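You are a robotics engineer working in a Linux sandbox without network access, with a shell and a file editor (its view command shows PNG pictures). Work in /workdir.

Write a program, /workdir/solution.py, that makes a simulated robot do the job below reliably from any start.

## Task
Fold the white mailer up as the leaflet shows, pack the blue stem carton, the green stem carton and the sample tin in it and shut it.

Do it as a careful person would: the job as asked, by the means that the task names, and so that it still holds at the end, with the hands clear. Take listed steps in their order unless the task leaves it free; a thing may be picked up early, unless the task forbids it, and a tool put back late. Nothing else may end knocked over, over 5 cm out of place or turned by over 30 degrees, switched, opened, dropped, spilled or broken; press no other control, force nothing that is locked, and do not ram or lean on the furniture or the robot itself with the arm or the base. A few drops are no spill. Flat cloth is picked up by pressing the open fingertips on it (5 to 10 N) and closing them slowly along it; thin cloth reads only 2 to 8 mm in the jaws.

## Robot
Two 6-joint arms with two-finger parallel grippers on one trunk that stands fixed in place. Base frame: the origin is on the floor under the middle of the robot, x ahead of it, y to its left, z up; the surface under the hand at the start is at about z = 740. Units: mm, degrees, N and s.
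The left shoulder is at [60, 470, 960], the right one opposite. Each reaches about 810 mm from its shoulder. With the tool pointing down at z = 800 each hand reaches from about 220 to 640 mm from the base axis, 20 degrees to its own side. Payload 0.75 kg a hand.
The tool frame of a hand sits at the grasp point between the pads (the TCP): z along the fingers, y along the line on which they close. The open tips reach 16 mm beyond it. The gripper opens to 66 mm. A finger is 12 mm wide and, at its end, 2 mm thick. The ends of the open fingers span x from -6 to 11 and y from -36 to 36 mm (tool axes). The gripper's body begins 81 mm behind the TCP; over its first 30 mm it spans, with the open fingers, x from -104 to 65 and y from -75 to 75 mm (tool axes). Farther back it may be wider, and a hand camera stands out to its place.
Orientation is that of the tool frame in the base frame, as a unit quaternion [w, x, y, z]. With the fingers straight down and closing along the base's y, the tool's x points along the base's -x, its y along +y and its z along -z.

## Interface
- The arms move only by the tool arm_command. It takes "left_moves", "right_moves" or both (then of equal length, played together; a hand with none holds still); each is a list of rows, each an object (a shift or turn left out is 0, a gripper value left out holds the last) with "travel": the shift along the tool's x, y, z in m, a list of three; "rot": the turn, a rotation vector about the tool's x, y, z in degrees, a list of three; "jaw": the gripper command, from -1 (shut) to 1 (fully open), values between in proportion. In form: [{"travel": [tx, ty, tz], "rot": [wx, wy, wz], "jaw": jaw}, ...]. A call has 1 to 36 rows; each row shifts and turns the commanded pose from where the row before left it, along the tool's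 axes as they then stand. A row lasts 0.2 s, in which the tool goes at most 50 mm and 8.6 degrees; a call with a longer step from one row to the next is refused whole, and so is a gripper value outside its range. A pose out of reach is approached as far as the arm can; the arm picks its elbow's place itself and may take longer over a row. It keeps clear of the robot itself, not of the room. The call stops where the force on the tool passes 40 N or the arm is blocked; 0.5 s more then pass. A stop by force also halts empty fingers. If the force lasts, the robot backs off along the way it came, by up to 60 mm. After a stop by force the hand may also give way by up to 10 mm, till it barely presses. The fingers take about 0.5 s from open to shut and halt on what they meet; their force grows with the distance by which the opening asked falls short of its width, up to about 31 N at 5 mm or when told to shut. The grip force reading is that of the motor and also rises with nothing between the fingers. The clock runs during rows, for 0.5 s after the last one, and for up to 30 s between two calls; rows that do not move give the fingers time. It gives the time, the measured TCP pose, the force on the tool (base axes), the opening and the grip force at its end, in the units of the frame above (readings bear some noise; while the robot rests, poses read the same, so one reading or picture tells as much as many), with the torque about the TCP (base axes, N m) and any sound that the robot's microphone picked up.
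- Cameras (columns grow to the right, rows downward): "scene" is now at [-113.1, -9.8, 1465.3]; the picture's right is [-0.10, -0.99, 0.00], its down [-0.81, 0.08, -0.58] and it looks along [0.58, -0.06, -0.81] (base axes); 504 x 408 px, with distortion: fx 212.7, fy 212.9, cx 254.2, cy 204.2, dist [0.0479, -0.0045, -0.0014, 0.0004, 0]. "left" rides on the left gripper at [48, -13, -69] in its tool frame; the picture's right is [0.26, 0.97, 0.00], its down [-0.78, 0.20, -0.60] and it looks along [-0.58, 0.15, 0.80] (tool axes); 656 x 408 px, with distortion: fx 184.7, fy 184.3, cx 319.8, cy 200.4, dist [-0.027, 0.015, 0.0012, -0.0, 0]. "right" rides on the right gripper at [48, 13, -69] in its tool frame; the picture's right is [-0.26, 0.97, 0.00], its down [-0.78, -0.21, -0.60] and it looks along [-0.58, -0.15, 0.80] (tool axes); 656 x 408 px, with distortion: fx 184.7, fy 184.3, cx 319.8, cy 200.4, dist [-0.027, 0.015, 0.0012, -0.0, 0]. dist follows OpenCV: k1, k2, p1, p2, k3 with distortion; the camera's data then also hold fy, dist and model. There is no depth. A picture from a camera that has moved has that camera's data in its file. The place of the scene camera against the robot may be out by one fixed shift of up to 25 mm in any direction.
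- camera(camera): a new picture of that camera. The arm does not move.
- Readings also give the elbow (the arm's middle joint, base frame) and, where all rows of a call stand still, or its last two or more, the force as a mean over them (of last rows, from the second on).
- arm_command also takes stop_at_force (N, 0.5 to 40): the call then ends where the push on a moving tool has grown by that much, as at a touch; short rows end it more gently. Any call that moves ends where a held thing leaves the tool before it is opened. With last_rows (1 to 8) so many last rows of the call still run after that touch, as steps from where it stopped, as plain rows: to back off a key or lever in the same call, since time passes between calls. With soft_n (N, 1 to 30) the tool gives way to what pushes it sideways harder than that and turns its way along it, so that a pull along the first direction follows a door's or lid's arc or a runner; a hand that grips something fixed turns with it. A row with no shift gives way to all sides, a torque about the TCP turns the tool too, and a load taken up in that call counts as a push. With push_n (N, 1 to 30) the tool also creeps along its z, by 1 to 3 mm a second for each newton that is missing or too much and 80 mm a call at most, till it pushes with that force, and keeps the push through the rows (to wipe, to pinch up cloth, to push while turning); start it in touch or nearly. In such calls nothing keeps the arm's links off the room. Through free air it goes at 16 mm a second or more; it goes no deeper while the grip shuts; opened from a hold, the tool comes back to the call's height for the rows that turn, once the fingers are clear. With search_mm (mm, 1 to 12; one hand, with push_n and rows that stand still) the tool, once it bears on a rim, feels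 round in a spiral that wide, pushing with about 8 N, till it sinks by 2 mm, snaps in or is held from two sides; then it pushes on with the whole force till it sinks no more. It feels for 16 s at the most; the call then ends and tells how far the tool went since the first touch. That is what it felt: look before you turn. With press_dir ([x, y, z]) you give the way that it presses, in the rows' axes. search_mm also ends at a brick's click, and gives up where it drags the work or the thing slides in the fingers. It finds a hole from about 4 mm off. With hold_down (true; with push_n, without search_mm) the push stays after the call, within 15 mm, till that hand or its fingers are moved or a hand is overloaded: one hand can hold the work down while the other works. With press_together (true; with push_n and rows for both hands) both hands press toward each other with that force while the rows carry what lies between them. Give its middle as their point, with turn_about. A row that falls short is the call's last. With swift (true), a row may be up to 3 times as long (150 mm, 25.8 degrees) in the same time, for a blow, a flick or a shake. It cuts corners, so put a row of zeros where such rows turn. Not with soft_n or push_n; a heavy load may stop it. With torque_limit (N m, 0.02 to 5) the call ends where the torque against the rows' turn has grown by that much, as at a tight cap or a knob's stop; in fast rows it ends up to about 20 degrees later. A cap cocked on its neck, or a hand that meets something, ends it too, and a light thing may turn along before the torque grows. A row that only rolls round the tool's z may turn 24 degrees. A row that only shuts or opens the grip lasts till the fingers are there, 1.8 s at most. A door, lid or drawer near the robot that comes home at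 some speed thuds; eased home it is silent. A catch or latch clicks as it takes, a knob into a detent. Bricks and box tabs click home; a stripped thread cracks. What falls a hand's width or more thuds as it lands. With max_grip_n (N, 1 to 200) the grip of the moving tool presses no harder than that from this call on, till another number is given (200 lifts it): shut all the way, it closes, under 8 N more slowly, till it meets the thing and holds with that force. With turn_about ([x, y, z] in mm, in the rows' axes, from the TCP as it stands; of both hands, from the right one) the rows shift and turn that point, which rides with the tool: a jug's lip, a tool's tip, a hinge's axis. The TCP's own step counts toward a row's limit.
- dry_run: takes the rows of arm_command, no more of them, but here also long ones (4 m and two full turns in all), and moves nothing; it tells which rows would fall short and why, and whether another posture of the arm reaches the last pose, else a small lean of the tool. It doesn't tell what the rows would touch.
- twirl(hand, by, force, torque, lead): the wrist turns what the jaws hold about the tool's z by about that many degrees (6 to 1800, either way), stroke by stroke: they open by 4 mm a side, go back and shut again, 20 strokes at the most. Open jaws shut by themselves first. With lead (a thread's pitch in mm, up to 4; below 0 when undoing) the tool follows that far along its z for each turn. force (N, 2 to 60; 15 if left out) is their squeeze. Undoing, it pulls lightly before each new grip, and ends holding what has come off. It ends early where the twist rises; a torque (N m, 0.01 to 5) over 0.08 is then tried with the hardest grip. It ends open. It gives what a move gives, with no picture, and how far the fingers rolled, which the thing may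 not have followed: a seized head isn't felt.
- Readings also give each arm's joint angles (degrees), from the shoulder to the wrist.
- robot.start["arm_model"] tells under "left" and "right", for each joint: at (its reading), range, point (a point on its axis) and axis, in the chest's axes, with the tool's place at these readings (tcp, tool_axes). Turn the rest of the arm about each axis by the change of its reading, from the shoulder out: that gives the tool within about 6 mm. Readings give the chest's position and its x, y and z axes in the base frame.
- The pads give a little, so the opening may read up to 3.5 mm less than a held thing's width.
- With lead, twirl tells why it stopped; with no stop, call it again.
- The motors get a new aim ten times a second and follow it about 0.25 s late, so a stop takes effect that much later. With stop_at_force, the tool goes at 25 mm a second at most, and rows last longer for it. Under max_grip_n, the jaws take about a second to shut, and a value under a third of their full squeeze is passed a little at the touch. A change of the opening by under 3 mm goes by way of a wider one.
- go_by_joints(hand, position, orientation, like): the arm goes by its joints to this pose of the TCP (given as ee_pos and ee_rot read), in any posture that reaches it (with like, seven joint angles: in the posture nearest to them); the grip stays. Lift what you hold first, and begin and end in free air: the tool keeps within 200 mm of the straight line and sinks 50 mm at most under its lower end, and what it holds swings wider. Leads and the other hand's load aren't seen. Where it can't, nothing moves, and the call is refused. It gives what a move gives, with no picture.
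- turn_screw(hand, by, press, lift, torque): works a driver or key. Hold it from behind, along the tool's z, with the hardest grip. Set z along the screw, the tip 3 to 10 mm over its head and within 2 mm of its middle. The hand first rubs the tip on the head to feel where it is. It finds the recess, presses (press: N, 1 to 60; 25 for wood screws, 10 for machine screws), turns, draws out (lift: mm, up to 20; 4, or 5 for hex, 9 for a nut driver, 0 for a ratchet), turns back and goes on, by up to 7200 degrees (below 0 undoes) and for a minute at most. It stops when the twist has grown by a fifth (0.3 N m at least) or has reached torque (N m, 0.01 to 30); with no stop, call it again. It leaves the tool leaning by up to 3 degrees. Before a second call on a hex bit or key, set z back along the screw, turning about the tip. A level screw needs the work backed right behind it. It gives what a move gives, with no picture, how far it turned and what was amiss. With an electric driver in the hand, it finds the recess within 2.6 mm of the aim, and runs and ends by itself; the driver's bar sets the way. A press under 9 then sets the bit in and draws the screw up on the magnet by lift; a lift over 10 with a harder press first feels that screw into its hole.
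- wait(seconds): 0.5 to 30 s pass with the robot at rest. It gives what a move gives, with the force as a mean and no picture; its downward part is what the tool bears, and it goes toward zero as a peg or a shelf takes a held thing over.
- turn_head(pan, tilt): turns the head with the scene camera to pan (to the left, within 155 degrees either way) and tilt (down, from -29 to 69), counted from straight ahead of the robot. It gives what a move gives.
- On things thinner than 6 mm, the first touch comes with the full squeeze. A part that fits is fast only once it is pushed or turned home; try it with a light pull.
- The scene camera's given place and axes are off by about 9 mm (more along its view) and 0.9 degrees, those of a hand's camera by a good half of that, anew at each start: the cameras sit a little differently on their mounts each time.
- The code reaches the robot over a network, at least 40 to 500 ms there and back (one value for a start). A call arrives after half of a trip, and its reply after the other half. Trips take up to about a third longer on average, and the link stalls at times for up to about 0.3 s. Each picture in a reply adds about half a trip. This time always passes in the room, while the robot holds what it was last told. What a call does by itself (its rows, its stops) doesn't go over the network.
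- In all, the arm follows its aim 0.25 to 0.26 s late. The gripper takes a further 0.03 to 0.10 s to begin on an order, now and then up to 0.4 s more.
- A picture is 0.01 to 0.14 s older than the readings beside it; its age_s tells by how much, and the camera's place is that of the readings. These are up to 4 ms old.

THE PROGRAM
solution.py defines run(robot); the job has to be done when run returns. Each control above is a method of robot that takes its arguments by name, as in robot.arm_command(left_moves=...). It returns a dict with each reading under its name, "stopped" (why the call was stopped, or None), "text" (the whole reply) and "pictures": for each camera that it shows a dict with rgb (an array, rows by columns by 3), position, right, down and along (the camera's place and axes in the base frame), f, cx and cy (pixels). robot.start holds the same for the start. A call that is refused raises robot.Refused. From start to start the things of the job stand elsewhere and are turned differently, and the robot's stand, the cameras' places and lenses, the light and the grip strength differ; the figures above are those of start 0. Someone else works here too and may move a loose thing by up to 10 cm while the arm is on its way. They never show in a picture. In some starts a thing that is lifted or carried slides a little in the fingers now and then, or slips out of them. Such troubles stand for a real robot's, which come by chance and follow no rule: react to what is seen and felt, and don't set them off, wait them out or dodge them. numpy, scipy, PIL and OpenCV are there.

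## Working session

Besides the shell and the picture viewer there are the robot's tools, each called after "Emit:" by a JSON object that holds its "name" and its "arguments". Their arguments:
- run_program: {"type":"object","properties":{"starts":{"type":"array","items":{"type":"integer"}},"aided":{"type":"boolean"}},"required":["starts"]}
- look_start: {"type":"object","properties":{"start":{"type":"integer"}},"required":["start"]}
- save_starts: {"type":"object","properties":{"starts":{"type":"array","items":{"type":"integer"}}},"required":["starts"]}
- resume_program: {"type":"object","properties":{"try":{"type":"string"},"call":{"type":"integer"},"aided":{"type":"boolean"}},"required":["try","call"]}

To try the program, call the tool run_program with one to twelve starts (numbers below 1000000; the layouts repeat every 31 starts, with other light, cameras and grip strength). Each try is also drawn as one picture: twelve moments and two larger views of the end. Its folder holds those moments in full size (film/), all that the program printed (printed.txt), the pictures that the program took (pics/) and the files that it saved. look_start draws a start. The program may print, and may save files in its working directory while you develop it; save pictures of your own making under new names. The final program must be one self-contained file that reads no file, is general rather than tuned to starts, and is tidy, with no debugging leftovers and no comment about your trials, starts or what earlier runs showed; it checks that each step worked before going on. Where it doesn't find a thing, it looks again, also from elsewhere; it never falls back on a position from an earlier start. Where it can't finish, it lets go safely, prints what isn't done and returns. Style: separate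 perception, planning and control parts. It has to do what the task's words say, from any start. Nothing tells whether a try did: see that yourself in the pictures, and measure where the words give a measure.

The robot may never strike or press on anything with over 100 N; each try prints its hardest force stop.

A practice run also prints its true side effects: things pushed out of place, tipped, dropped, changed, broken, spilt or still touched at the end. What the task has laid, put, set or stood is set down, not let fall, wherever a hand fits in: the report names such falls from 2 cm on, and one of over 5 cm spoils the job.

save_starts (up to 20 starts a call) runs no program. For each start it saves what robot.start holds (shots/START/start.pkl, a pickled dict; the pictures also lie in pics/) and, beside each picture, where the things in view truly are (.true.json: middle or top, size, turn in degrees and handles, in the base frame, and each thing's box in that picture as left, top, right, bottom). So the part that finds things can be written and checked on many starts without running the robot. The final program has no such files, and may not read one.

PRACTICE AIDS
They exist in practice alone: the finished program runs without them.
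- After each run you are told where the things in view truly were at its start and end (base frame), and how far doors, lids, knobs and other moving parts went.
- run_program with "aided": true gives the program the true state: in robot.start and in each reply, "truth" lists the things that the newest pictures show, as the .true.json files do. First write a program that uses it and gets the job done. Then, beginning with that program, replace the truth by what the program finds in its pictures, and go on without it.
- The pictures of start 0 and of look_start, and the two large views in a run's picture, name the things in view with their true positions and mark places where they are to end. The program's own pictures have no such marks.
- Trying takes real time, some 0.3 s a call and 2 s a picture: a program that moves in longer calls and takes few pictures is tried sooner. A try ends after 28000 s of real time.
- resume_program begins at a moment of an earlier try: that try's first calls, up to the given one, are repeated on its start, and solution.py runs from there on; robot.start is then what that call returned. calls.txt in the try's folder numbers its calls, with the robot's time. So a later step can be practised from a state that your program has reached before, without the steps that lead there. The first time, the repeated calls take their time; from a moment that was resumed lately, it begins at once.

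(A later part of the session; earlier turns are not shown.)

```bash
cd /workdir && ls && wc -l src/* && cat src/00_head.py src/10_card.py
```

```text
build.py
ck
dev
final.py
o
old
pics
runs
shots
solution.py
src
start0
summ.py
   112 src/00_head.py
    95 src/10_card.py
    23 src/15_things.py
   133 src/20_arm.py
   448 src/30_vision.py
    67 src/35_things.py
   249 src/40_control.py
   170 src/50_plan.py
   170 src/55_folds.py
   105 src/57_table.py
   309 src/60_workplace.py
   390 src/70_job.py
  2271 total
"""Fold the white mailer, pack two stem cartons and a tin in it, and shut it.

The file has five parts: models (the card and the arms), perception, control,
planning, and the job itself.  Lengths are in mm, angles in degrees, forces in N.
"""
import contextlib
import copy
import functools
import re

import cv2
import numpy as np
from scipy.ndimage import gaussian_filter, gaussian_filter1d, map_coordinates, maximum_filter1d
from scipy.optimize import least_squares
from scipy.spatial import ConvexHull
from scipy.spatial.distance import cdist
from scipy.spatial.transform import Rotation

TABLE_Z = 740.0
TABLE_CORNERS = (200.0, -640.0), (720.0, 260.0)
STAND_X, STAND_Z = 200.0, 833.0  # the upper front edge of the robot's own stand
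HANDS = ("left", "right")
OTHER = {"left": "right", "right": "left"}
X_AXIS, Y_AXIS, UP = np.eye(3)
RAD = np.pi / 180
ATTEMPTS = 5


class StepFailed(Exception):
    """A step of the job could not be done."""


def unit(v):
    v = np.asarray(v, float)
    return v / np.maximum(np.linalg.norm(v, axis=-1, keepdims=True), 1e-9)


def dot(a, b):
    return (a * b).sum(-1)


def turn(vector):
    """Rotation matrix of a rotation vector in degrees."""
    return cv2.Rodrigues(np.asarray(vector, float) * RAD)[0]


def turn_vector(matrix):
    return Rotation.from_matrix(matrix).as_rotvec() / RAD


def pose(position=(0, 0, 0), rotation=np.eye(3)):
    result = np.eye(4)
    result[:3, :3], result[:3, 3] = rotation, position
    return result


def inverse(frame):
    return pose(-frame[:3, 3] @ frame[:3, :3], frame[:3, :3].T)


def apply(frame, points):
    return np.asarray(points, float) @ frame[:3, :3].T + frame[:3, 3]


def nudged(frame, step):
    """The frame shifted by step[:3] and turned in place by step[3:]."""
    return pose(frame[:3, 3] + step[:3], turn(step[3:]) @ frame[:3, :3])


def difference(frame, other):
    """The step that nudges `other` onto `frame`."""
    return np.r_[frame[:3, 3] - other[:3, 3], turn_vector(frame[:3, :3] @ other[:3, :3].T)]


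def shifted(frame, shift):
    return pose(frame[:3, 3] + shift, frame[:3, :3])


def backed(frame, length):
    return shifted(frame, -length * frame[:3, 2])


def distance(frame, other):
    return np.linalg.norm((frame - other)[:3, 3])


def heading(angle):
    return np.array([np.cos(angle * RAD), np.sin(angle * RAD), 0.0])


def bearing(vector):
    return np.arctan2(vector[1], vector[0]) / RAD


def blend(table, key):
    """A table's value at a key, interpolated between its entries."""
    keys = sorted(table)
    return np.apply_along_axis(lambda values: np.interp(key, keys, values), 0, [table[each] for each in keys])[()]


def wrapped(angle, period=360.0):
    return (angle + period / 2) % period - period / 2


def cuboid(xs, ys, zs):
    return np.array([(x, y, z) for x in xs for y in ys for z in zs], float)


def filled(block, count):
    """Points on the lines between all corners of a block."""
    share = np.linspace(0, 1, count)[:, None, None, None]
    return np.unique((share * block[:, None] + (1 - share) * block[None]).reshape(-1, 3).round(3), axis=0)
# ======================================================================
# Models: the mailer
# ======================================================================
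# The mailer's frame lies in the middle of its floor: x to the right, y toward
# the lid, z up.  Outlines and creases are given on the flat blank.

HALF_THICK = 1.5
FLOOR_X, FLOOR_Y, WALL = 88.3, 54.0, 63.0
EAR_X, INNER_X, LID_X = 84.8, 81.6, 77.0
LID_LENGTH, TUCK_LENGTH, INNER_LENGTH = 105.3, 57.0, 61.8
CREASE_STRENGTH = 1.8  # N mm of torque for each mm of a crease
SETTING_TIME = 4.0  # seconds for which a fold is held to take
SIDE = {"left": -1, "right": 1}


class Panel:
    """A rigid panel that turns about its crease with its parent; 90 is folded."""

    def __init__(self, parent, pivot, axis, outline):
        self.parent = parent
        self.pivot, self.axis = np.r_[pivot, 0.0], np.r_[axis, 0.0]
        outline = np.array(outline, float)
        anticlockwise = cv2.contourArea(outline.astype(np.float32), True) > 0
        self.outline = outline if anticlockwise else outline[::-1]
        hull = cv2.convexHull(self.outline.astype(np.float32))[:, 0].astype(float)
        self.normals = unit(np.roll(hull, -1, 0) - hull)[:, ::-1] * (1, -1)
        self.offsets = (self.normals * hull).sum(1)

    def outside_by(self, points):
        return (points[..., :2] @ self.normals.T - self.offsets).max(-1)


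def build_panels():
    def both_halves(half):
        return half + [(-x, y) for x, y in reversed(half)]

    lid_y = FLOOR_Y + WALL
    tuck_y = lid_y + LID_LENGTH
    panels = {
        "floor": Panel(None, (0, 0), (0, 0), both_halves([(FLOOR_X, -FLOOR_Y), (FLOOR_X, FLOOR_Y)])),
        "front": Panel("floor", (0, -FLOOR_Y), (-1, 0), both_halves(
            [(3.5, -107), (8.5, -111), (10.5, -117), (EAR_X, -117), (EAR_X, -FLOOR_Y)])),
        "back": Panel("floor", (0, FLOOR_Y), (1, 0), both_halves([(EAR_X, FLOOR_Y), (EAR_X, lid_y)])),
        "lid": Panel("back", (0, lid_y), (1, 0), both_halves([(LID_X, lid_y), (LID_X, tuck_y)])),
        "tuck": Panel("lid", (0, tuck_y), (1, 0), both_halves(
            [(73, tuck_y), (72.3, 262), (65.6, 273.6), (55, 279.2)])),
    }
    ear = [(EAR_X, 57.2), (131, 57.2), (135.1, 61), (135.1, 99.2), (110, 113.7), (EAR_X, 115.3)]
    wing = [(LID_X, 119), (88, 121.7), (100, 127.9), (111, 137.1), (122, 150.3), (131.2, 164),
            (131.2, 196.8), (LID_X, 215.4)]
    strips = [("outer", "floor", FLOOR_X, 55.6, 151.5, 55.6), ("top", "outer", 151.5, 51.8, 158.2, 51.6),
              ("inner", "top", 158.2, 51.6, 220.0, 48.7)]
    for side, sign in SIDE.items():
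        axis = (0, -sign)
        for wall, way in (("front", -1), ("back", 1)):
            panels[f"{side} {wall} ear"] = Panel(wall, (sign * EAR_X, 0), axis, np.multiply(ear, (sign, way)))
        panels[f"{side} wing"] = Panel("lid", (sign * LID_X, 0), axis, np.multiply(wing, (sign, 1)))
        for name, parent, x0, y0, x1, y1 in strips:
            outline = np.multiply([(x0, -y0), (x1, -y1), (x1, y1), (x0, y0)], (sign, 1))
            parent = parent if parent == "floor" else f"{side} {parent}"
            panels[f"{side} {name}"] = Panel(parent, (sign * x0, 0), axis, outline)
    return panels


PANELS = build_panels()
SLOTS = [np.array([(-2.3, -11.2), (-2.3, 11.2), (2.3, 11.2), (2.3, -11.2)]) + (x, y)
         for x in (-81.9, 81.9) for y in (-28.4, 28.4)]
PLACE = ("x", "y", "z", "roll", "pitch", "yaw")
CREASES = tuple(PANELS)[1:]
FREEDOMS = PLACE + CREASES


class Mailer(dict):
    """Where the mailer lies and how far each of its creases is folded."""

    def __init__(self, values=()):
        super().__init__(dict.fromkeys(FREEDOMS, 0.0), z=TABLE_Z + HALF_THICK)
        self.update(values)

    def changed(self, values):
        return Mailer({**self, **values})

    @property
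    def frame(self):
        rotation = turn((self["roll"], self["pitch"], 0)) @ turn(UP * self["yaw"])
        return pose((self["x"], self["y"], self["z"]), rotation)

    def panel_frames(self):
        """For each panel, the map from the flat blank to the world."""
        frames = {"floor": self.frame}
        for name in CREASES:
            panel = PANELS[name]
            rotation = turn(panel.axis * self[name])
            frames[name] = frames[panel.parent] @ pose(panel.pivot - rotation @ panel.pivot, rotation)
        return frames
```

```bash
cd /workdir && cat src/70_job.py
```

```text
# ======================================================================
# The job: its steps
# ======================================================================


class Job:
    """The steps of the leaflet; each is repeated until the cameras show that it has worked."""

    def __init__(self, robot):
        self.work = Workplace(robot)
        self.hands = self.work.hands
        self.troubles = StepFailed, robot.Refused
        self.locked = set()

    @property
    def mailer(self):
        return self.work.mailer

    def steps(self):
        """What each step is for, the test of it, and the action with its arguments."""
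        def folded(name, angle):
            return lambda: self.mailer[name] >= angle

        def packed(thing):
            return lambda: thing.place is not None and lies_clear_inside(self.mailer, thing)

        work = self.work
        yield "find the mailer", lambda: self.mailer is not None, work.calibrate
        for thing in work.things:
            yield f"put the {thing.name} aside", functools.partial(self.is_aside, thing), self.put_aside, thing
        yield "lay the blank straight", self.is_home, self.slide_blank
        for wall in ("back", "front"):
            yield f"raise the {wall} wall", folded(wall, 37), self.raise_wall, wall
        for wall in ("back", "front"):
            yield f"stand the {wall} wall up", folded(wall, 84), self.crease_wall, wall
        for side in ("right", "left"):
            for wall in ("back", "front"):
                yield f"fold the {side} {wall} ear in", folded(f"{side} {wall} ear", 72), self.fold_ear, side, wall
            yield f"lock the {side} side wall", functools.partial(self.locked.__contains__, side), self.close_side, side
        yield "bend the lid back", lambda: self.mailer["lid"] < -37, self.bend_lid_back
        first, second, tin = work.things
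        yield f"pack the {first.name}", packed(first), self.pack, first
        yield f"push the {first.name} to the back", functools.partial(self.is_at_back, first), self.push_to_back, first
        for thing in (second, tin):
            yield f"pack the {thing.name}", packed(thing), self.pack, thing
        yield "crease the tuck flap", lambda: self.mailer["tuck"] > 62 and self.mailer["lid"] > -12, self.crease_tuck
        for side in HANDS:
            yield f"fold the {side} wing in", folded(f"{side} wing", 85), self.fold_wing, side
        yield "shut the lid", folded("lid", 87), self.shut_lid

    def do(self, what, is_done, action, *arguments):
        for _ in range(ATTEMPTS):
            if is_done():
                return
            try:
                action(*arguments)
            except self.troubles as trouble:
                print(f"Trouble while trying to {what}: {trouble}")
                self.recover()
        if not is_done():
            raise StepFailed(f"{ATTEMPTS} attempts were not enough")

    def free_hands(self):
        """Let go of everything and take the hands away."""
        for hand in sorted(HANDS, key=lambda hand: self.work.holds[hand] is not None):
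            with contextlib.suppress(*self.troubles):
                self.work.let_go(hand)
                arm = self.hands[hand]
                if distance(arm.goal_pose, parking_pose(hand)) > 20:
                    self.hands.grip(hand, arm.opening + 10, max_grip_n=200)
                    self.work.back_off(hand, 70)
            with contextlib.suppress(*self.troubles):
                if self.mailer is not None:
                    self.work.park(hand)

    def recover(self):
        """After a mishap: take the hands away and look at the whole mailer afresh."""
        self.free_hands()
        if self.mailer is not None:
            with contextlib.suppress(*self.troubles):
                self.work.look("scene")
                for hand in HANDS:
                    self.work.approach(hand, shifted(viewpoint(self.mailer, hand), 30 * UP), FULL_OPENING)
                loose = [name for name in self.work.look(*HANDS, "scene").doubts() if not self.is_fixed(name)]
                if loose:
                    self.work.look(*HANDS, "scene", expect={name: (-55, self.mailer[name], 105) for name in loose})

    def is_fixed(self, crease):
        if crease in WAY:
            return bool(self.locked)
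        return crease.split()[0] in self.locked and "wing" not in crease

    # ---- making room

    def is_aside(self, thing):
        return thing.place is not None and not is_in_the_way(self.mailer, thing.block())

    def put_aside(self, thing):
        work = self.work
        if thing.place is None:
            work.search(thing)
        if not self.is_aside(thing):
            hand = work.pick_up(thing)
            place = waiting_place(self.mailer, thing, work.blocks(thing))
            work.carry(hand, thing, lambda: place, thing.width + 20)

    def is_home(self):
        return distance(self.mailer.frame, Mailer(HOME).frame) < 6 and abs(self.mailer["yaw"] - HOME["yaw"]) < 2

    def slide_blank(self):
        """Draw the flat blank over the table under the fingertips of both hands."""
        work, hands = self.work, self.hands
        for _ in range(4):
            spots = {hand: sliding_pose(self.mailer, hand, hands[hand].model.shoulder) for hand in HANDS}
            for hand in HANDS:
                if distance(hands[hand].goal_pose, shifted(spots[hand], 60 * UP)) > 45:
                    work.approach(hand, shifted(spots[hand], 60 * UP), 30)
            motion = next_slide(self.mailer, work.blocks()).frame @ inverse(self.mailer.frame)
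            hands.follow({hand: [shifted(spots[hand], 7 * UP)] for hand in HANDS}, opening=30)
            hands.follow({hand: [spots[hand]] for hand in HANDS}, pace=3, push=-9 * UP)
            hands.follow({hand: [motion @ spots[hand]] for hand in HANDS}, pace=6, push=-9 * UP)
            hands.follow({hand: [shifted(motion @ spots[hand], height * UP) for height in (15, 60)] for hand in HANDS},
                         opening=[30, FULL_OPENING])
            work.look("scene")
            if self.is_home():
                return

    # ---- front and back walls

    def raise_wall(self, wall):
        """Curl a wall's ear up, slide a finger under it to the wall, and lift the wall."""
        work, hands, ear, way = self.work, self.hands, f"right {wall} ear", WAY[wall]
        work.hold_down("left", *{"back": ((5, 5), (27.3, -54.5, 125.5)), "front": ((10, 6), (36.9, 0, 180))}[wall])
        work.brace("left")
        for _ in range(4):
            if self.mailer[ear] < 6.5 and self.mailer[wall] < 10:
                work.lift_edge("right", ear, (135.1, way * 75), *((44, 11) if self.mailer[ear] < 2.5 else (34, 6)))
                work.withdraw("right", 70)
                work.look("right", expect={ear: (-1, 8, 30)})
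        if self.mailer[ear] < 6.5 and self.mailer[wall] < 10:
            return
        mailer, y, inward = self.mailer, WEDGE_Y[wall], -self.mailer.frame[:3, 0]
        work.approach("right", wedging(mailer, 145, way * 88, 40), FULL_OPENING)
        hands.move("right", wedging(mailer, 142, way * 88, 8))
        hands.move("right", wedging(mailer, 141, way * 88, 1.5), pace=3)
        hands.settle("right", 1.5)
        hands.move("right", wedging(mailer, 122, way * 90, 2), pace=4)
        if (hands["right"].goal_pose - hands["right"].pose)[:3, 3] @ inward < 8:
            hands.move("right", wedging(mailer, 100, y, 2.5), wedging(mailer, 80, y, 2.5), wedging(mailer, 73, y, 3),
                       pace=4, push=[0 * UP, 0 * UP, 2 * UP + 4 * inward])
            x = np.clip((inverse(mailer.frame) @ hands["right"].pose)[0, 3] + 14, 72, 78)
            angles = angles_between(15, 100)
            pushes = [folding_force(mailer.changed({wall: angle}), wall, wall, (x, y)) + (x - 72) * inward for angle in angles]
            hands.move("right", *[prying(mailer, wall, angle, x) for angle in angles], pace=3, push=pushes)
            hands.rest(SETTING_TIME)
            hands.move("right", *[prying(mailer, wall, angle, 72) for angle in angles_between(100, 45)], pace=6)
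        work.back_off("right", 90)
        work.inspect("right", {wall: (-1, 50, 75), ear: (-1, 16, 35)})

    def crease_wall(self, wall):
        """Lay a wall nearly flat on the floor, so that it springs back to upright."""
        work, hands = self.work, self.hands
        work.hold_down("left", (145, 0), (40, 0, 180), height=60)
        stroke = wall_stroke(self.mailer, wall)
        if wall == "back":
            path, pushes = laying_back_wall(self.mailer)
            work.approach("right", shifted(path[0], 60 * self.mailer.frame[:3, 0] + 30 * UP), 0)
            hands.move("right", path[0])
            hands.move("right", *path, pace=7, push=pushes)
            self.flatten(stroke)
            hands.move("right", *path[::-1][:6], pace=15)
            work.back_off("right", 60)
        else:
            start = stroke.pose(self.mailer[wall] - 8)
            work.approach("right", shifted(start, 100 * UP), 0)
            hands.move("right", start)
            work.push_round(stroke, self.mailer[wall], 140, pace=3)
            work.ease_off(stroke, self.flatten(stroke), 80)
            work.withdraw("right", 110)
        other = "front" if wall == "back" else "back"
        expect = {wall: (30, 91, 110), other: (30, self.mailer[other], 105)}
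        expect.update({f"{side} {wall} ear": (-55, -20, 25) for side in HANDS})
        work.mailer = self.mailer.changed({name: likely for name, (_, likely, _) in expect.items()})
        work.approach("right", viewpoint(self.mailer, "right"), FULL_OPENING)
        work.look(*HANDS, "scene", expect=expect)

    def flatten(self, stroke):
        """Press a wall down step by step, as its crease gives way; tell the angle last aimed at."""
        arm = self.hands[stroke.hand]
        for angle in (145, 148, 150, 152, 153, 154, 156, 158, 160):
            self.hands.move(stroke.hand, stroke.pose(angle), pace=1, push=-12 * UP)
            if wall_angle(self.mailer, stroke.name, arm.pose) > 150:
                break
        self.hands.rest(SETTING_TIME)
        return angle

    # ---- ears and side walls

    def hold_for_side(self, side):
        if OTHER[side] in self.locked:
            self.work.hold_by_side(OTHER[side])
        else:
            self.work.hold_down(OTHER[side], (52, -12), (26, -15, 90), 30, 170)

    def loose_walls(self):
        return {} if self.locked else {wall: (55, self.mailer[wall], 105) for wall in WAY}

    def fold_ear(self, side, wall):
        work, name = self.work, f"{side} {wall} ear"
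        if work.holds[side] is not None:
            work.approach(side, viewpoint(self.mailer, side), FULL_OPENING)
            work.look(side, "scene", expect={f"{side} {each} ear": (-55, self.mailer[f"{side} {each} ear"], 30) for each in WAY})
        self.hold_for_side(side)
        farthest = {"back": 141, "front": 150}[wall] + 5 * (self.mailer[name] > 40)
        work.crease(ear_stroke(self.mailer, side, wall), 14, farthest, 65)
        work.inspect(side, {name: (-45, 87, 115), **self.loose_walls()})

    def right_walls(self, side):
        """Push the front and back walls upright where they lean outward."""
        work, mailer = self.work, self.mailer
        leaning_walls = [wall for wall in ("back", "front") if mailer[wall] < 86]
        for wall in leaning_walls:
            start = righting(mailer, side, wall, mailer[wall], 8)
            work.approach(side, backed(start, 60), 0)
            self.hands.move(side, start)
            self.hands.move(side, *[righting(mailer, side, wall, angle) for angle in angles_between(mailer[wall], 97)], pace=6)
            self.hands.rest(1)
            self.hands.move(side, righting(mailer, side, wall, 80, 8), backed(start, 60), pace=8)
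            work.mailer = self.mailer.changed({wall: 89})
        if leaning_walls:
            work.approach(side, viewpoint(self.mailer, side), FULL_OPENING)
            work.look(side, "scene", expect={wall: (60, self.mailer[wall], 105) for wall in WAY})

    def close_side(self, side):
        """Lift a side, roll its inner wall over the ears and rock it until its tabs click home."""
        work, outer = self.work, f"{side} outer"
        self.hold_for_side(side)
        self.right_walls(side)
        work.brace(OTHER[side])
        for _ in range(3):
            if self.mailer[outer] < 28:
                work.lift_edge(side, outer, (SIDE[side] * 220, 0), 80, 8)
                self.hands.move(side, shifted(self.hands[side].goal_pose, 20 * UP + 70 * SIDE[side] * self.mailer.frame[:3, 0]))
                work.inspect(side, {outer: (-1, 33, 65)})
        if self.mailer[outer] >= 28:
            self.roll_side(side)
            self.lock_side(side)

    def roll_side(self, side):
        work, hands, mailer = self.work, self.hands, self.mailer
        outer, hem = mailer[f"{side} outer"], mailer[f"{side} top"] + mailer[f"{side} inner"]
        if hem < 70:
            start = hooking_side(mailer, side, outer, 12)
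            path = [hooking_side(mailer, side, angle, 1) for angle in angles_between(outer, 75, 12)]
        else:
            start = shifted(rolling(mailer, side, outer - 8, hem)[0], 3 * UP)
            path = [rolling(mailer, side, angle, hem)[0] for angle in angles_between(outer, 80, 12)]
        work.approach(side, shifted(start, 70 * UP), FULL_OPENING)
        hands.move(side, start)
        hands.move(side, *path, rolling(mailer, side, 90, hem + 10)[0], pace=5)
        hems = [angle for angle in range(30, 131, 20) if angle > hem + 10] + [150]
        poses, openings = zip(*[rolling(mailer, side, 90, angle) for angle in hems])
        hands.move(side, *poses, pace=3, opening=openings, push=[rolling_force(mailer, side, angle) for angle in hems])

    def lock_side(self, side):
        work, hands, clicks = self.work, self.hands, self.hands.clicks
        hands.move(side, clamping_side(self.mailer, side, 76, 6), pace=3, opening=[30])
        hands.move(side, clamping_side(self.mailer, side, 85, 3), pace=1.5, opening=[0])
        hands.grip(side, 0)
        for tilt in (-5, 3, -5, 3, -6, 5, -7, 6):
            if hands.clicks < clicks + 2:
                hands.move(side, clamping_side(self.mailer, side, 85, tilt))
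        hands.move(side, clamping_side(self.mailer, side, 85, 0))
        hands.close_gently(side, 30)
        work.withdraw(side, 110)
        outer, top, inner = (90, 81, 98) if hands.clicks > clicks else (58, 52, 52)
        work.mailer = self.mailer.changed({f"{side} top": top, f"{side} back ear": 90, f"{side} front ear": 90})
        work.inspect(side, {f"{side} outer": (30, outer, 95), f"{side} inner": (0, inner, 105)})
        if self.mailer[f"{side} outer"] > 84 and self.mailer[f"{side} top"] + self.mailer[f"{side} inner"] > 170:
            self.locked.add(side)

    # ---- packing

    def bend_lid_back(self):
        """The upright lid would stand in the way of a hand that reaches to the floor."""
        self.work.hold_by_side("right")
        self.work.crease(lid_back_stroke(self.mailer, "left"), 8, -76, -32)
        self.work.inspect("left", {"lid": (-70, -46, 10)})

    def pack(self, thing):
        """The cartons go side by side on the floor, and the tin goes on top of them."""
        work = self.work
        if thing.place is None:
            work.search(thing)
        work.park(OTHER[work.nearest_hand(thing.place[:3, 3])])
        hand = work.pick_up(thing)
        work.look("scene")
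        first, second, _ = work.things
        if thing.colour is None:
            x, y, _ = apply(inverse(self.mailer.frame), (first.place + second.place)[:3, 3] / 2)
            spot = np.clip(x, -20, 20), np.clip(y, 0, 8), HALF_THICK + first.height
        else:
            spot = 0, 2 if thing is first else -8, HALF_THICK
        work.carry(hand, thing, lambda: self.mailer.frame @ pose(spot), thing.width + 5)
        work.look(hand, "scene")

    def is_at_back(self, carton):
        return apply(inverse(self.mailer.frame), carton.block())[:, 1].mean() > FLOOR_Y - carton.width / 2 - 8

    def push_to_back(self, carton):
        def at(y, z):
            return nudging(self.mailer, "left", (x, y, z))

        work, hands = self.work, self.hands
        corners = apply(inverse(self.mailer.frame), carton.block())
        x, near, far = corners[:, 0].mean(), max(corners[:, 1].min() - 8, -24), FLOOR_Y - carton.width - 5
        work.approach("left", at(near, 90), 0)
        hands.move("left", at(near, 30))
        hands.settle("left", 1.5)
        hands.move("left", at(near, 10), at(far, 10), pace=4)
        hands.settle("left", 1.5, 1)
        hands.move("left", at(far - 6, 12), at(0, 100), pace=15)
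        hands.grip("left", FULL_OPENING)
        work.look("left", "scene")
        work.spot("left", carton, self.mailer.frame[:3, 3], carton.place[2, 3])

    # ---- shutting

    def crease_tuck(self):
        """Pinch the tuck flap from the side, stand the lid up by it and fold it over."""
        work, hands = self.work, self.hands
        work.hold_by_front("right")
        mailer, lid, tuck = self.mailer, self.mailer["lid"], self.mailer["tuck"]
        work.approach("left", pinching_tuck(mailer, "left", lid, tuck, -30), 50)
        hands.move("left", pinching_tuck(mailer, "left", lid, tuck))
        hands.settle("left")
        hands.close_gently("left", 0)
        states = [(angle, tuck) for angle in angles_between(lid, 4)] + [(4, angle) for angle in angles_between(tuck, 135)]
        hands.move("left", *[pinching_tuck(mailer, "left", *state) for state in states + [(10, 135), (16, 135)]], pace=5)
        hands.rest(SETTING_TIME)
        states = [(8, 135)] + [(1, angle) for angle in angles_between(135, 80)]
        hands.move("left", *[pinching_tuck(mailer, "left", *state) for state in states], pace=6)
        hands.close_gently("left", 36)
        work.back_off("left", 80)
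        work.inspect("left", {"tuck": (-5, 77, 105), "lid": (-50, 0, 25)})

    def fold_wing(self, side):
        work, name = self.work, f"{side} wing"
        work.approach(side, viewpoint(self.mailer, side), FULL_OPENING)
        work.look(side, "scene", expect={name: (-25, self.mailer[name], self.mailer[name] + 25)})
        work.hold_by_front(OTHER[side])
        work.crease(wing_stroke(self.mailer, side), 16, 141 + 7 * (self.mailer[name] > 40), 60)
        work.inspect(side, {name: (-5, 88, 115), "lid": (-25, self.mailer["lid"], 25)})

    def shut_lid(self):
        """Lower the lid, bend the tuck flap in behind the front wall and press the lid home."""
        work, hands = self.work, self.hands
        work.hold_by_side("left", (84, 0), (30, 0, 270), 0)
        if self.mailer["lid"] < 40:
            work.crease(lid_down_stroke(self.mailer, "right"), 6, 78, 35)
            work.inspect("right", {"lid": (-10, 46, 92)})
        if self.mailer["lid"] < 40:
            return
        mailer = self.mailer
        start = straddling(mailer, "right", mailer["lid"], mailer["tuck"], 34, 12)[0]
        work.approach("right", backed(start, 70), FULL_OPENING)
        hands.move("right", backed(start, 3))
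        hands.settle("right")
        for state in ((50, 95, 34, 14), (51, 108, 34, 16), (52, 118, 34, 18), (58, 116, 33, 20), (63, 113, 30, 22), (68, 109, 25, 22)):
            target, opening, push = straddling(mailer, "right", *state)
            hands.move("right", target, pace=2.5, push=push, opening=[opening])
        for angle, push in ((72, 4), (80, 5), (86, 6), (90, 8)):
            hands.move("right", pressing_lid(mailer, "right", angle, 50), pace=2.5, push=-push * UP, opening=[50])
        hands.rest(SETTING_TIME)
        work.withdraw("right", 150)
        work.inspect("right", {"lid": (30, 91, 93), "tuck": (65, 88, 105)})


def run(robot):
    job = Job(robot)
    steps = list(job.steps())
    try:
        while steps:
            job.do(*steps[0])
            steps.pop(0)
        print("The mailer is folded, packed and shut.")
    except StepFailed as trouble:
        print(f"Stopped, since {trouble}. Not done: " + "; ".join(step[0] for step in steps) + ".")
    finally:
        job.free_hands()
```

```bash
cd /workdir && cat src/50_plan.py src/55_folds.py
```

```text
# ======================================================================
# Planning
# ======================================================================


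def attitude(along, camera_side):
    """The hand's rotation with the fingers along one direction and its camera toward another."""
    z = unit(along)
    y = unit(np.cross(z, camera_side))
    return np.c_[np.cross(y, z), y, z]


def parking_pose(hand):
    return pose((330, -SIDE[hand] * 400, TABLE_Z + 240), attitude(-UP, -X_AXIS))


def survey_poses(model, mailer, count=9):
    """Poses from which a hand's camera sees the flat blank, chosen to reveal the arm's errors."""
    middle = apply(mailer.frame, (0, 40, 0))
    outward = unit((middle - model.shoulder) * (1, 1, 0))
    sideways = np.cross(UP, outward)
    random = np.random.default_rng(0)
    options = []
    for _ in range(3000):
        lean, sway, twist, ahead, aside, height = random.uniform((-.4, -.8, -170, -130, -130, 70),
                                                                 (1.1, .8, 170, 100, 130, 160))
        rotation = attitude(lean * outward + sway * sideways - UP, -outward) @ turn(UP * twist)
        target = pose(middle + ahead * outward + aside * sideways + height * UP, rotation)
        camera = target @ model.camera_mount
        sight = camera[:3, :3] @ unit((0, -0.25, 1))
        if sight[2] > -0.7 or sight @ unit(middle - camera[:3, 3]) < 0.93:
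            continue
        joints = model.posture(target)
        if joints is not None and model.margin(joints) > 8 and joints[4] > 20 and (target[0, 3] > 340 or height > 130):
            effects = [difference(model.camera(joints, errors), camera)
                       for errors in model.errors + np.diag(ArmModel.ERROR_SPREAD) * 0.1]
            options.append((target, joints, np.array(effects) * 10 / np.repeat((0.5, 0.15), 3)))
        if len(options) == 80:
            break
    information, chosen = np.eye(len(ArmModel.ERROR_SPREAD)), []
    for _ in range(min(count, len(options))):
        gains = [np.linalg.slogdet(information + effects @ effects.T)[1] for _, _, effects in options]
        chosen.append(options.pop(int(np.argmax(gains))))
        information = information + chosen[-1][2] @ chosen[-1][2].T
    return [target for target, joints, _ in sorted(chosen, key=lambda option: option[1][5])]


def for_hand(hand, frame):
    """A pose in the mailer's frame that was laid out for the right hand, for either hand."""
    return frame if hand == "right" else np.diag((-1.0, 1, 1, 1)) @ frame @ np.diag((1.0, -1, 1, 1))


def stance(hand, along, camera_side):
    """A hand's rotation in the mailer's frame, given as for the right hand."""
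    return for_hand(hand, pose(rotation=attitude(along, camera_side)))[:3, :3]


@functools.cache
def finger_points(opening):
    """Points along the edges of both fingers, in the hand's frame."""
    return np.concatenate([filled(block, 20) for block in finger_blocks(opening)])


def touching(mailer, name, spot, rotation, face=-1, opening=0.0):
    """The hand's pose with the shut fingers, or one open one, against a panel's outer (-1) or inner face."""
    panel_frame = mailer.panel_frames()[name]
    rotation, normal = mailer.frame[:3, :3] @ rotation, panel_frame[:3, 2] * face
    hand = fingertip_at(apply(panel_frame, (*spot, 0)), rotation, opening, normal)
    points = finger_points(opening)
    points = apply(inverse(panel_frame) @ hand, points[points[:, 1] * (rotation[:, 1] @ normal) * opening >= 0])
    depth = (-face * points[PANELS[name].outside_by(points) < 0, 2]).max()
    return shifted(hand, normal * (depth + HALF_THICK))


def folding_force(mailer, crease, name, spot):
    """The force at a spot of a panel that bends a crease on."""
    frames, hinge = mailer.panel_frames(), PANELS[crease]
    way = np.cross(frames[crease][:3, :3] @ hinge.axis, apply(frames[name], (*spot, 0)) - apply(frames[crease], hinge.pivot))
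    return way / (way @ way) * CREASE_STRENGTH * np.ptp(hinge.outline @ hinge.axis[:2])


def angles_between(first, last, step=5.0):
    return np.linspace(first, last, int(abs(last - first) / step) + 2)


def edge_path(mailer, name, spot, rotation, angles, press, opening):
    """Poses in which the pad of the outer finger carries a panel's free edge along its arc."""
    outward = np.cross(UP, PANELS[name].axis)
    corner = np.array([-4.9 * np.clip(30 * rotation[2, 0], -1, 1), np.sign(rotation[:, 1] @ outward) * opening / 2, 0])
    rotation = mailer.frame[:3, :3] @ rotation
    edge = np.r_[spot, -HALF_THICK]
    corner[2] = np.clip(apply(mailer.panel_frames()[name], edge)[2] - TABLE_Z, 0, 12) / rotation[2, 2]
    frames = [mailer.changed({name: angle}).panel_frames()[name] for angle in angles]
    return [pose(apply(frame, edge - press * outward) - rotation @ corner, rotation) for frame in frames]


def fingertip_at(point, rotation, opening, toward):
    """The hand's pose that puts the inner edge of the fingertip lying toward a direction at a point."""
    return pose(point - rotation[:, 1] * np.sign(rotation[:, 1] @ toward) * opening / 2, rotation)


def leaning(hand, tilt, toward=0.0, camera=180.0):
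    """A hand's rotation in the mailer's frame; headings are given as for the right hand."""
    rotation = turn(np.cross(UP, heading(toward)) * tilt) @ attitude(-UP, heading(camera))
    return for_hand(hand, pose(rotation=rotation))[:3, :3]


def pressing(mailer, hand, spot, rotation, opening):
    """The hand's pose with its fingertips on the flat card; the spot is given as for the right hand."""
    lowest = (finger_points(opening) @ rotation[2]).min()
    return mailer.frame @ pose((SIDE[hand] * spot[0], spot[1], HALF_THICK - lowest), rotation)


@functools.cache
def panel_points(name):
    panel = PANELS[name]
    low, high = panel.outline.min(0) + 3, panel.outline.max(0)
    grid = cuboid(np.arange(low[0], high[0], 8), np.arange(low[1], high[1], 8), [0])
    return np.r_[grid[panel.outside_by(grid) < 0], outline_samples(panel.outline, 5)[0]]


@functools.cache
def hand_shape(opening):
    """Corners of a hand's blocks, their bounding planes, and where each block's planes begin."""
    blocks = finger_blocks(opening) + HAND_BODY
    planes = [np.unique(ConvexHull(block).equations.round(5), axis=0) for block in blocks]
    return (np.concatenate([filled(block, 3) for block in blocks]), np.concatenate(planes),
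            np.cumsum([0] + [len(part) for part in planes[:-1]]))


class Surroundings:
    """What one hand has to keep clear of on its way: the mailer, the things, the other arm, table and stand."""

    def __init__(self, arm, other, mailer, things):
        self.arm = arm
        card = [apply(frame, panel_points(name)) for name, frame in mailer.panel_frames().items()]
        blocks = other.model.blocks(other.joints, other.opening) + list(things)
        self.points = np.concatenate(card + [filled(block, 4) for block in blocks])

    def clearance(self, joints, opening):
        corners, planes, starts = hand_shape(round(opening))
        hand, pivots, _ = self.arm.model.chain(joints)
        gaps = np.maximum.reduceat(planes[:, :3] @ apply(inverse(hand), self.points).T + planes[:, 3:], starts)
        x, _, z = apply(hand, corners).T
        forearm, offsets = pivots[4] - pivots[2], self.points - pivots[2]
        offsets -= np.outer(np.clip(offsets @ forearm / (forearm @ forearm), 0, 1), forearm)
        return min(gaps.min(), z.min() - TABLE_Z, np.maximum(x - STAND_X, z - STAND_Z).min(),
                   np.linalg.norm(offsets, axis=1).min() - 40)

    def shortfall(self, route, opening):
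        """By how much a route through the given postures comes too close; next to its ends it may come closer."""
        path = self.arm.model.joint_path(route, 12.0, 3.0)
        gaps = np.array([self.clearance(joints, opening) for joints in path])
        steps = np.arange(len(path))
        return (np.minimum(np.minimum(gaps[0] + steps, gaps[-1] + steps[::-1]) - 3, 25) - gaps).max()

    def route(self, target, opening, detours):
        """Postures that lead to a pose: straight, or by the first detour that keeps clear."""
        model, best = self.arm.model, None
        for detour in [[]] + detours:
            route = [self.arm.goal] + [model.posture(place) for place in detour + [target]]
            if all(joints is not None for joints in route):
                shortfall = self.shortfall(route, opening)
                if best is None or shortfall < best[0]:
                    best = shortfall, route
                if shortfall <= 2:
                    break
        if best is None:
            raise StepFailed(f"the {self.arm.name} hand cannot reach that far")
        return best[1]
# ======================================================================
# Planning: the folds
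# ======================================================================
# Spots, leans and headings are given as for the right hand.

WAY = {"front": -1, "back": 1}


class Stroke:
    """The way of shut fingers that push a panel round its crease.

    Tables give, against the panel's angle, the hand's lean, the share of the
    folding force that the arm aims ahead for, and how other creases give way.
    """

    def __init__(self, mailer, hand, name, spot, leans, effort, giving=(), face=-1):
        self.mailer, self.hand, self.name, self.face = mailer, hand, name, face
        self.spot = SIDE[hand] * spot[0], spot[1]
        self.leans, self.effort, self.giving = leans, effort, dict(giving)

    def state(self, angle):
        return self.mailer.changed({self.name: angle, **{name: blend(table, angle) for name, table in self.giving.items()}})

    def pose(self, angle):
        return touching(self.state(angle), self.name, self.spot, leaning(self.hand, *blend(self.leans, angle)), self.face)

    def force(self, angle):
        return -self.face * blend(self.effort, angle) * folding_force(self.state(angle), self.name, self.name, self.spot)


def wall_stroke(mailer, wall):
    if wall == "back":
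        return Stroke(mailer, "right", wall, (10, 110), {0: (22, 20, 180)}, {0: 1})
    return Stroke(mailer, "right", wall, (-42, -108), {0: (12, -50, 180)}, {60: 0, 100: 1, 135: 1.2, 150: 1.3})


def ear_stroke(mailer, hand, wall):
    name = f"{hand} {wall} ear"
    leans = {"back": {0: (50, 5, 152), 90: (48, -6, 160), 148: (46, -17, 155)},
             "front": {0: (38, 10, 170), 90: (42, -5, 185), 148: (25, 0, 180)}}[wall]
    giving = {wall: {min(mailer[name], 20): mailer[wall], 40: 93, 90: 89, 148: 80} if mailer[name] < 40 else {0: mailer[wall]}}
    return Stroke(mailer, hand, name, (123, WAY[wall] * 80), leans, {0: 0, 140: 1.4}, giving)


def wing_stroke(mailer, hand):
    name = f"{hand} wing"
    sway = {0: 0, 15: 9, 60: 6, 90: 0, 140: -7} if mailer[name] < 30 else {mailer[name]: 0, 140: -7}
    return Stroke(mailer, hand, name, (118, 160), {0: (55, 28, 180), 90: (55, 10, 180), 148: (58, 0, 180)},
                  {0: 0, 40: 1}, {"lid": {angle: mailer["lid"] + by for angle, by in sway.items()}})


def lid_back_stroke(mailer, hand):
    return Stroke(mailer, hand, "lid", (55, 200), {-65: (36, -60, 300), 0: (42, -90, 320)}, {-15: 1, 0: 0}, face=1)


def lid_down_stroke(mailer, hand):
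    return Stroke(mailer, hand, "lid", (26, 210), {0: (62, 19, 270), 60: (25, 10, 270)}, {0: 0, 10: 1})


def wall_angle(mailer, wall, hand_pose):
    """The angle at which a wall stands when the fingertips bear on its outer face."""
    _, y, z = (inverse(mailer.frame) @ hand_pose)[:3, 3]
    return bearing((WAY[wall] * y - FLOOR_Y, z)) + 2.7


def viewpoint(mailer, hand):
    height = 110 if not 40 < mailer[f"{hand} outer"] < 80 else 150
    return mailer.frame @ pose((SIDE[hand] * 190, 0, height), leaning(hand, 35, 0, 180))


WEDGE_STANCE = attitude((-1.45, 0, -1), -Y_AXIS)
WEDGE_Y = {"front": -109, "back": 103}


def wedging(mailer, x, y, z):
    """The right hand's pose with the tip of its lower finger at a point, ready to slide under the card."""
    return mailer.frame @ fingertip_at(np.array((x, y, z), float), WEDGE_STANCE, FULL_OPENING, -UP)


def prying(mailer, wall, angle, x):
    """The right hand's pose with its lower finger behind a rising wall."""
    rotation = turn(X_AXIS * WAY[wall] * 0.6 * max(0, angle - 15)) @ WEDGE_STANCE
    return touching(mailer.changed({wall: angle}), wall, (x, WEDGE_Y[wall]), rotation, opening=FULL_OPENING)


def laying_back_wall(mailer):
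    """Poses that hook the right hand behind the lid and lay it over with the back wall, and their pushes."""
    def hook(back, gap=13):
        frame = mailer.changed({"back": back, "lid": mailer["lid"] + (back - first) / 5}).panel_frames()["tuck"]
        rotation = mailer.frame[:3, :3] @ leaning("right", *blend({40: (58, -24), 90: (32, 0)}, back))
        return pose(apply(frame, (48, 279.2, -HALF_THICK)) + 36 * rotation[:, 2] + gap * mailer.frame[:3, 1], rotation)

    first = mailer["back"]
    path = [hook(first, 26)] + [hook(back) for back in angles_between(first, max(first, 90), 15)]
    path += [touching(mailer.changed({"back": back, "lid": lid}), name, (10, y), leaning("right", 22, 20))
             for back, lid, name, y in ((115, 8, "tuck", 234), (124, 8, "lid", 204), (134, 6, "lid", 164),
                                        (141, 3, "lid", 129), (143, 0, "back", 110))]
    return path, np.outer([0] * (len(path) - 4) + [1, 2, 4, 6], -UP)


def righting(mailer, hand, wall, angle, gap=0.0):
    """A hand's pose with its fingertips behind a wall that leans outward, or behind the lid on it."""
    name, spot, lean = {"front": ("front", (55, -110, -5.5), (30, 0, 180)), "back": ("lid", (62, 215, -9.5), (42, 10, 180))}[wall]
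    point = apply(mailer.changed({wall: angle}).panel_frames()[name], np.multiply(spot, (SIDE[hand], 1, 1)) - gap * UP)
    return pose(point, mailer.frame[:3, :3] @ leaning(hand, *lean))


def with_side(mailer, hand, outer, hem):
    return mailer.changed({f"{hand} outer": outer, f"{hand} top": hem / 2, f"{hand} inner": hem / 2})


def rolling(mailer, hand, outer, hem):
    """Pose and opening with one fingertip on the inner wall and the other behind the outer wall."""
    frame = inverse(mailer.frame) @ with_side(mailer, hand, outer, hem).panel_frames()[f"{hand} inner"]
    tip = apply(frame, (SIDE[hand] * 204, -7, -HALF_THICK - np.interp(hem, (0, 90), (2, 1))))
    tilt = np.interp(hem, (100, 170), (22, 0))
    span = (FLOOR_X + HALF_THICK + WALL * np.cos(outer * RAD) - abs(tip[0])) / np.cos(tilt * RAD)
    opening = FULL_OPENING if hem < 90 else min(FULL_OPENING, span)
    rotation = turn(X_AXIS * 11) @ leaning(hand, tilt, 0, np.interp(outer, (45, 90), (65, 90)))
    return mailer.frame @ fingertip_at(tip, rotation, opening, -SIDE[hand] * X_AXIS), opening


def rolling_force(mailer, hand, hem):
    inner = f"{hand} inner"
    return folding_force(with_side(mailer, hand, 90, hem), inner, inner, (SIDE[hand] * 204, 0)) * (1 if hem <= 90 else UP)


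def hooking_side(mailer, hand, outer, gap):
    """A hand's pose with its inner finger outside the free edge of a side that stands half up."""
    outward = SIDE[hand] * mailer.frame[:3, 0]
    edge = apply(mailer.changed({f"{hand} outer": outer}).panel_frames()[f"{hand} inner"], (SIDE[hand] * 220, 0, -HALF_THICK))
    rotation = rolling(mailer, hand, outer, 0)[0][:3, :3] @ turn(SIDE[hand] * UP * np.interp(outer, (30, 60), (15, 0)))
    return fingertip_at(edge + gap * outward - 22 * UP, rotation, FULL_OPENING, -outward)


def clamping_side(mailer, hand, x, tilt):
    """A hand's pose with its fingertips low down on both faces of a rolled side wall."""
    return mailer.frame @ pose((SIDE[hand] * x, -7, 6), turn(X_AXIS * 11) @ leaning(hand, tilt, 0, 90))


def astride_front(mailer, hand, height):
    """A hand's pose with its fingertips on both sides of the front wall; higher up it leans away from the lid."""
    rotation = turn(X_AXIS * min(16, 0.45 * height)) @ leaning(hand, 18, 0, 180)
    y = -FLOOR_Y - height * np.cos(mailer["front"] * RAD) + min(3, height / 10)
    return shifted(pressing(mailer, hand, (-12, y), rotation, 0), height * UP)


def pinching_tuck(mailer, hand, lid, tuck, depth=30):
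    """A hand's pose with the tuck flap between its fingers, which reach in from the side."""
    frame = mailer.changed({"lid": lid, "tuck": tuck}).panel_frames()["tuck"]
    return frame @ pose((SIDE[hand] * (72 - depth), 260, 0), attitude(-SIDE[hand] * X_AXIS, Y_AXIS))


def straddling(mailer, hand, lid, tuck, depth, tilt):
    """Pose, opening and push with one fingertip on the lid and the other that far down the tuck flap."""
    state = mailer.changed({"lid": lid, "tuck": tuck})
    frames, spot = state.panel_frames(), (SIDE[hand] * 20, PANELS["tuck"].pivot[1] + depth)
    rotation = mailer.frame[:3, :3] @ leaning(hand, tilt, -90, 180)
    across, normal = mailer.frame[:3, :3] @ turn(X_AXIS * tilt) @ Y_AXIS, frames["lid"][:3, 2]
    tip = apply(frames["tuck"], (*spot, -HALF_THICK))
    opening = (apply(frames["lid"], (0, 200, -HALF_THICK)) - tip) @ normal / (across @ normal)
    push = (0.7 * folding_force(state, "tuck", "tuck", spot)
            + np.clip((lid - 50) / 20, 0, 1) * folding_force(state, "lid", "lid", (0, 175)))
    return pose(tip + across * opening / 2, rotation), opening, push


def pressing_lid(mailer, hand, angle, opening):
    """A hand's pose with its rear finger on the lid and the other in front of the mailer."""
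    y, tilt = blend({72: (190, 18), 80: (203, 14), 86: (205, 10)}, angle)
    return touching(mailer.changed({"lid": angle}), "lid", (SIDE[hand] * 20, y), leaning(hand, tilt, -90, 180), opening=opening)
```

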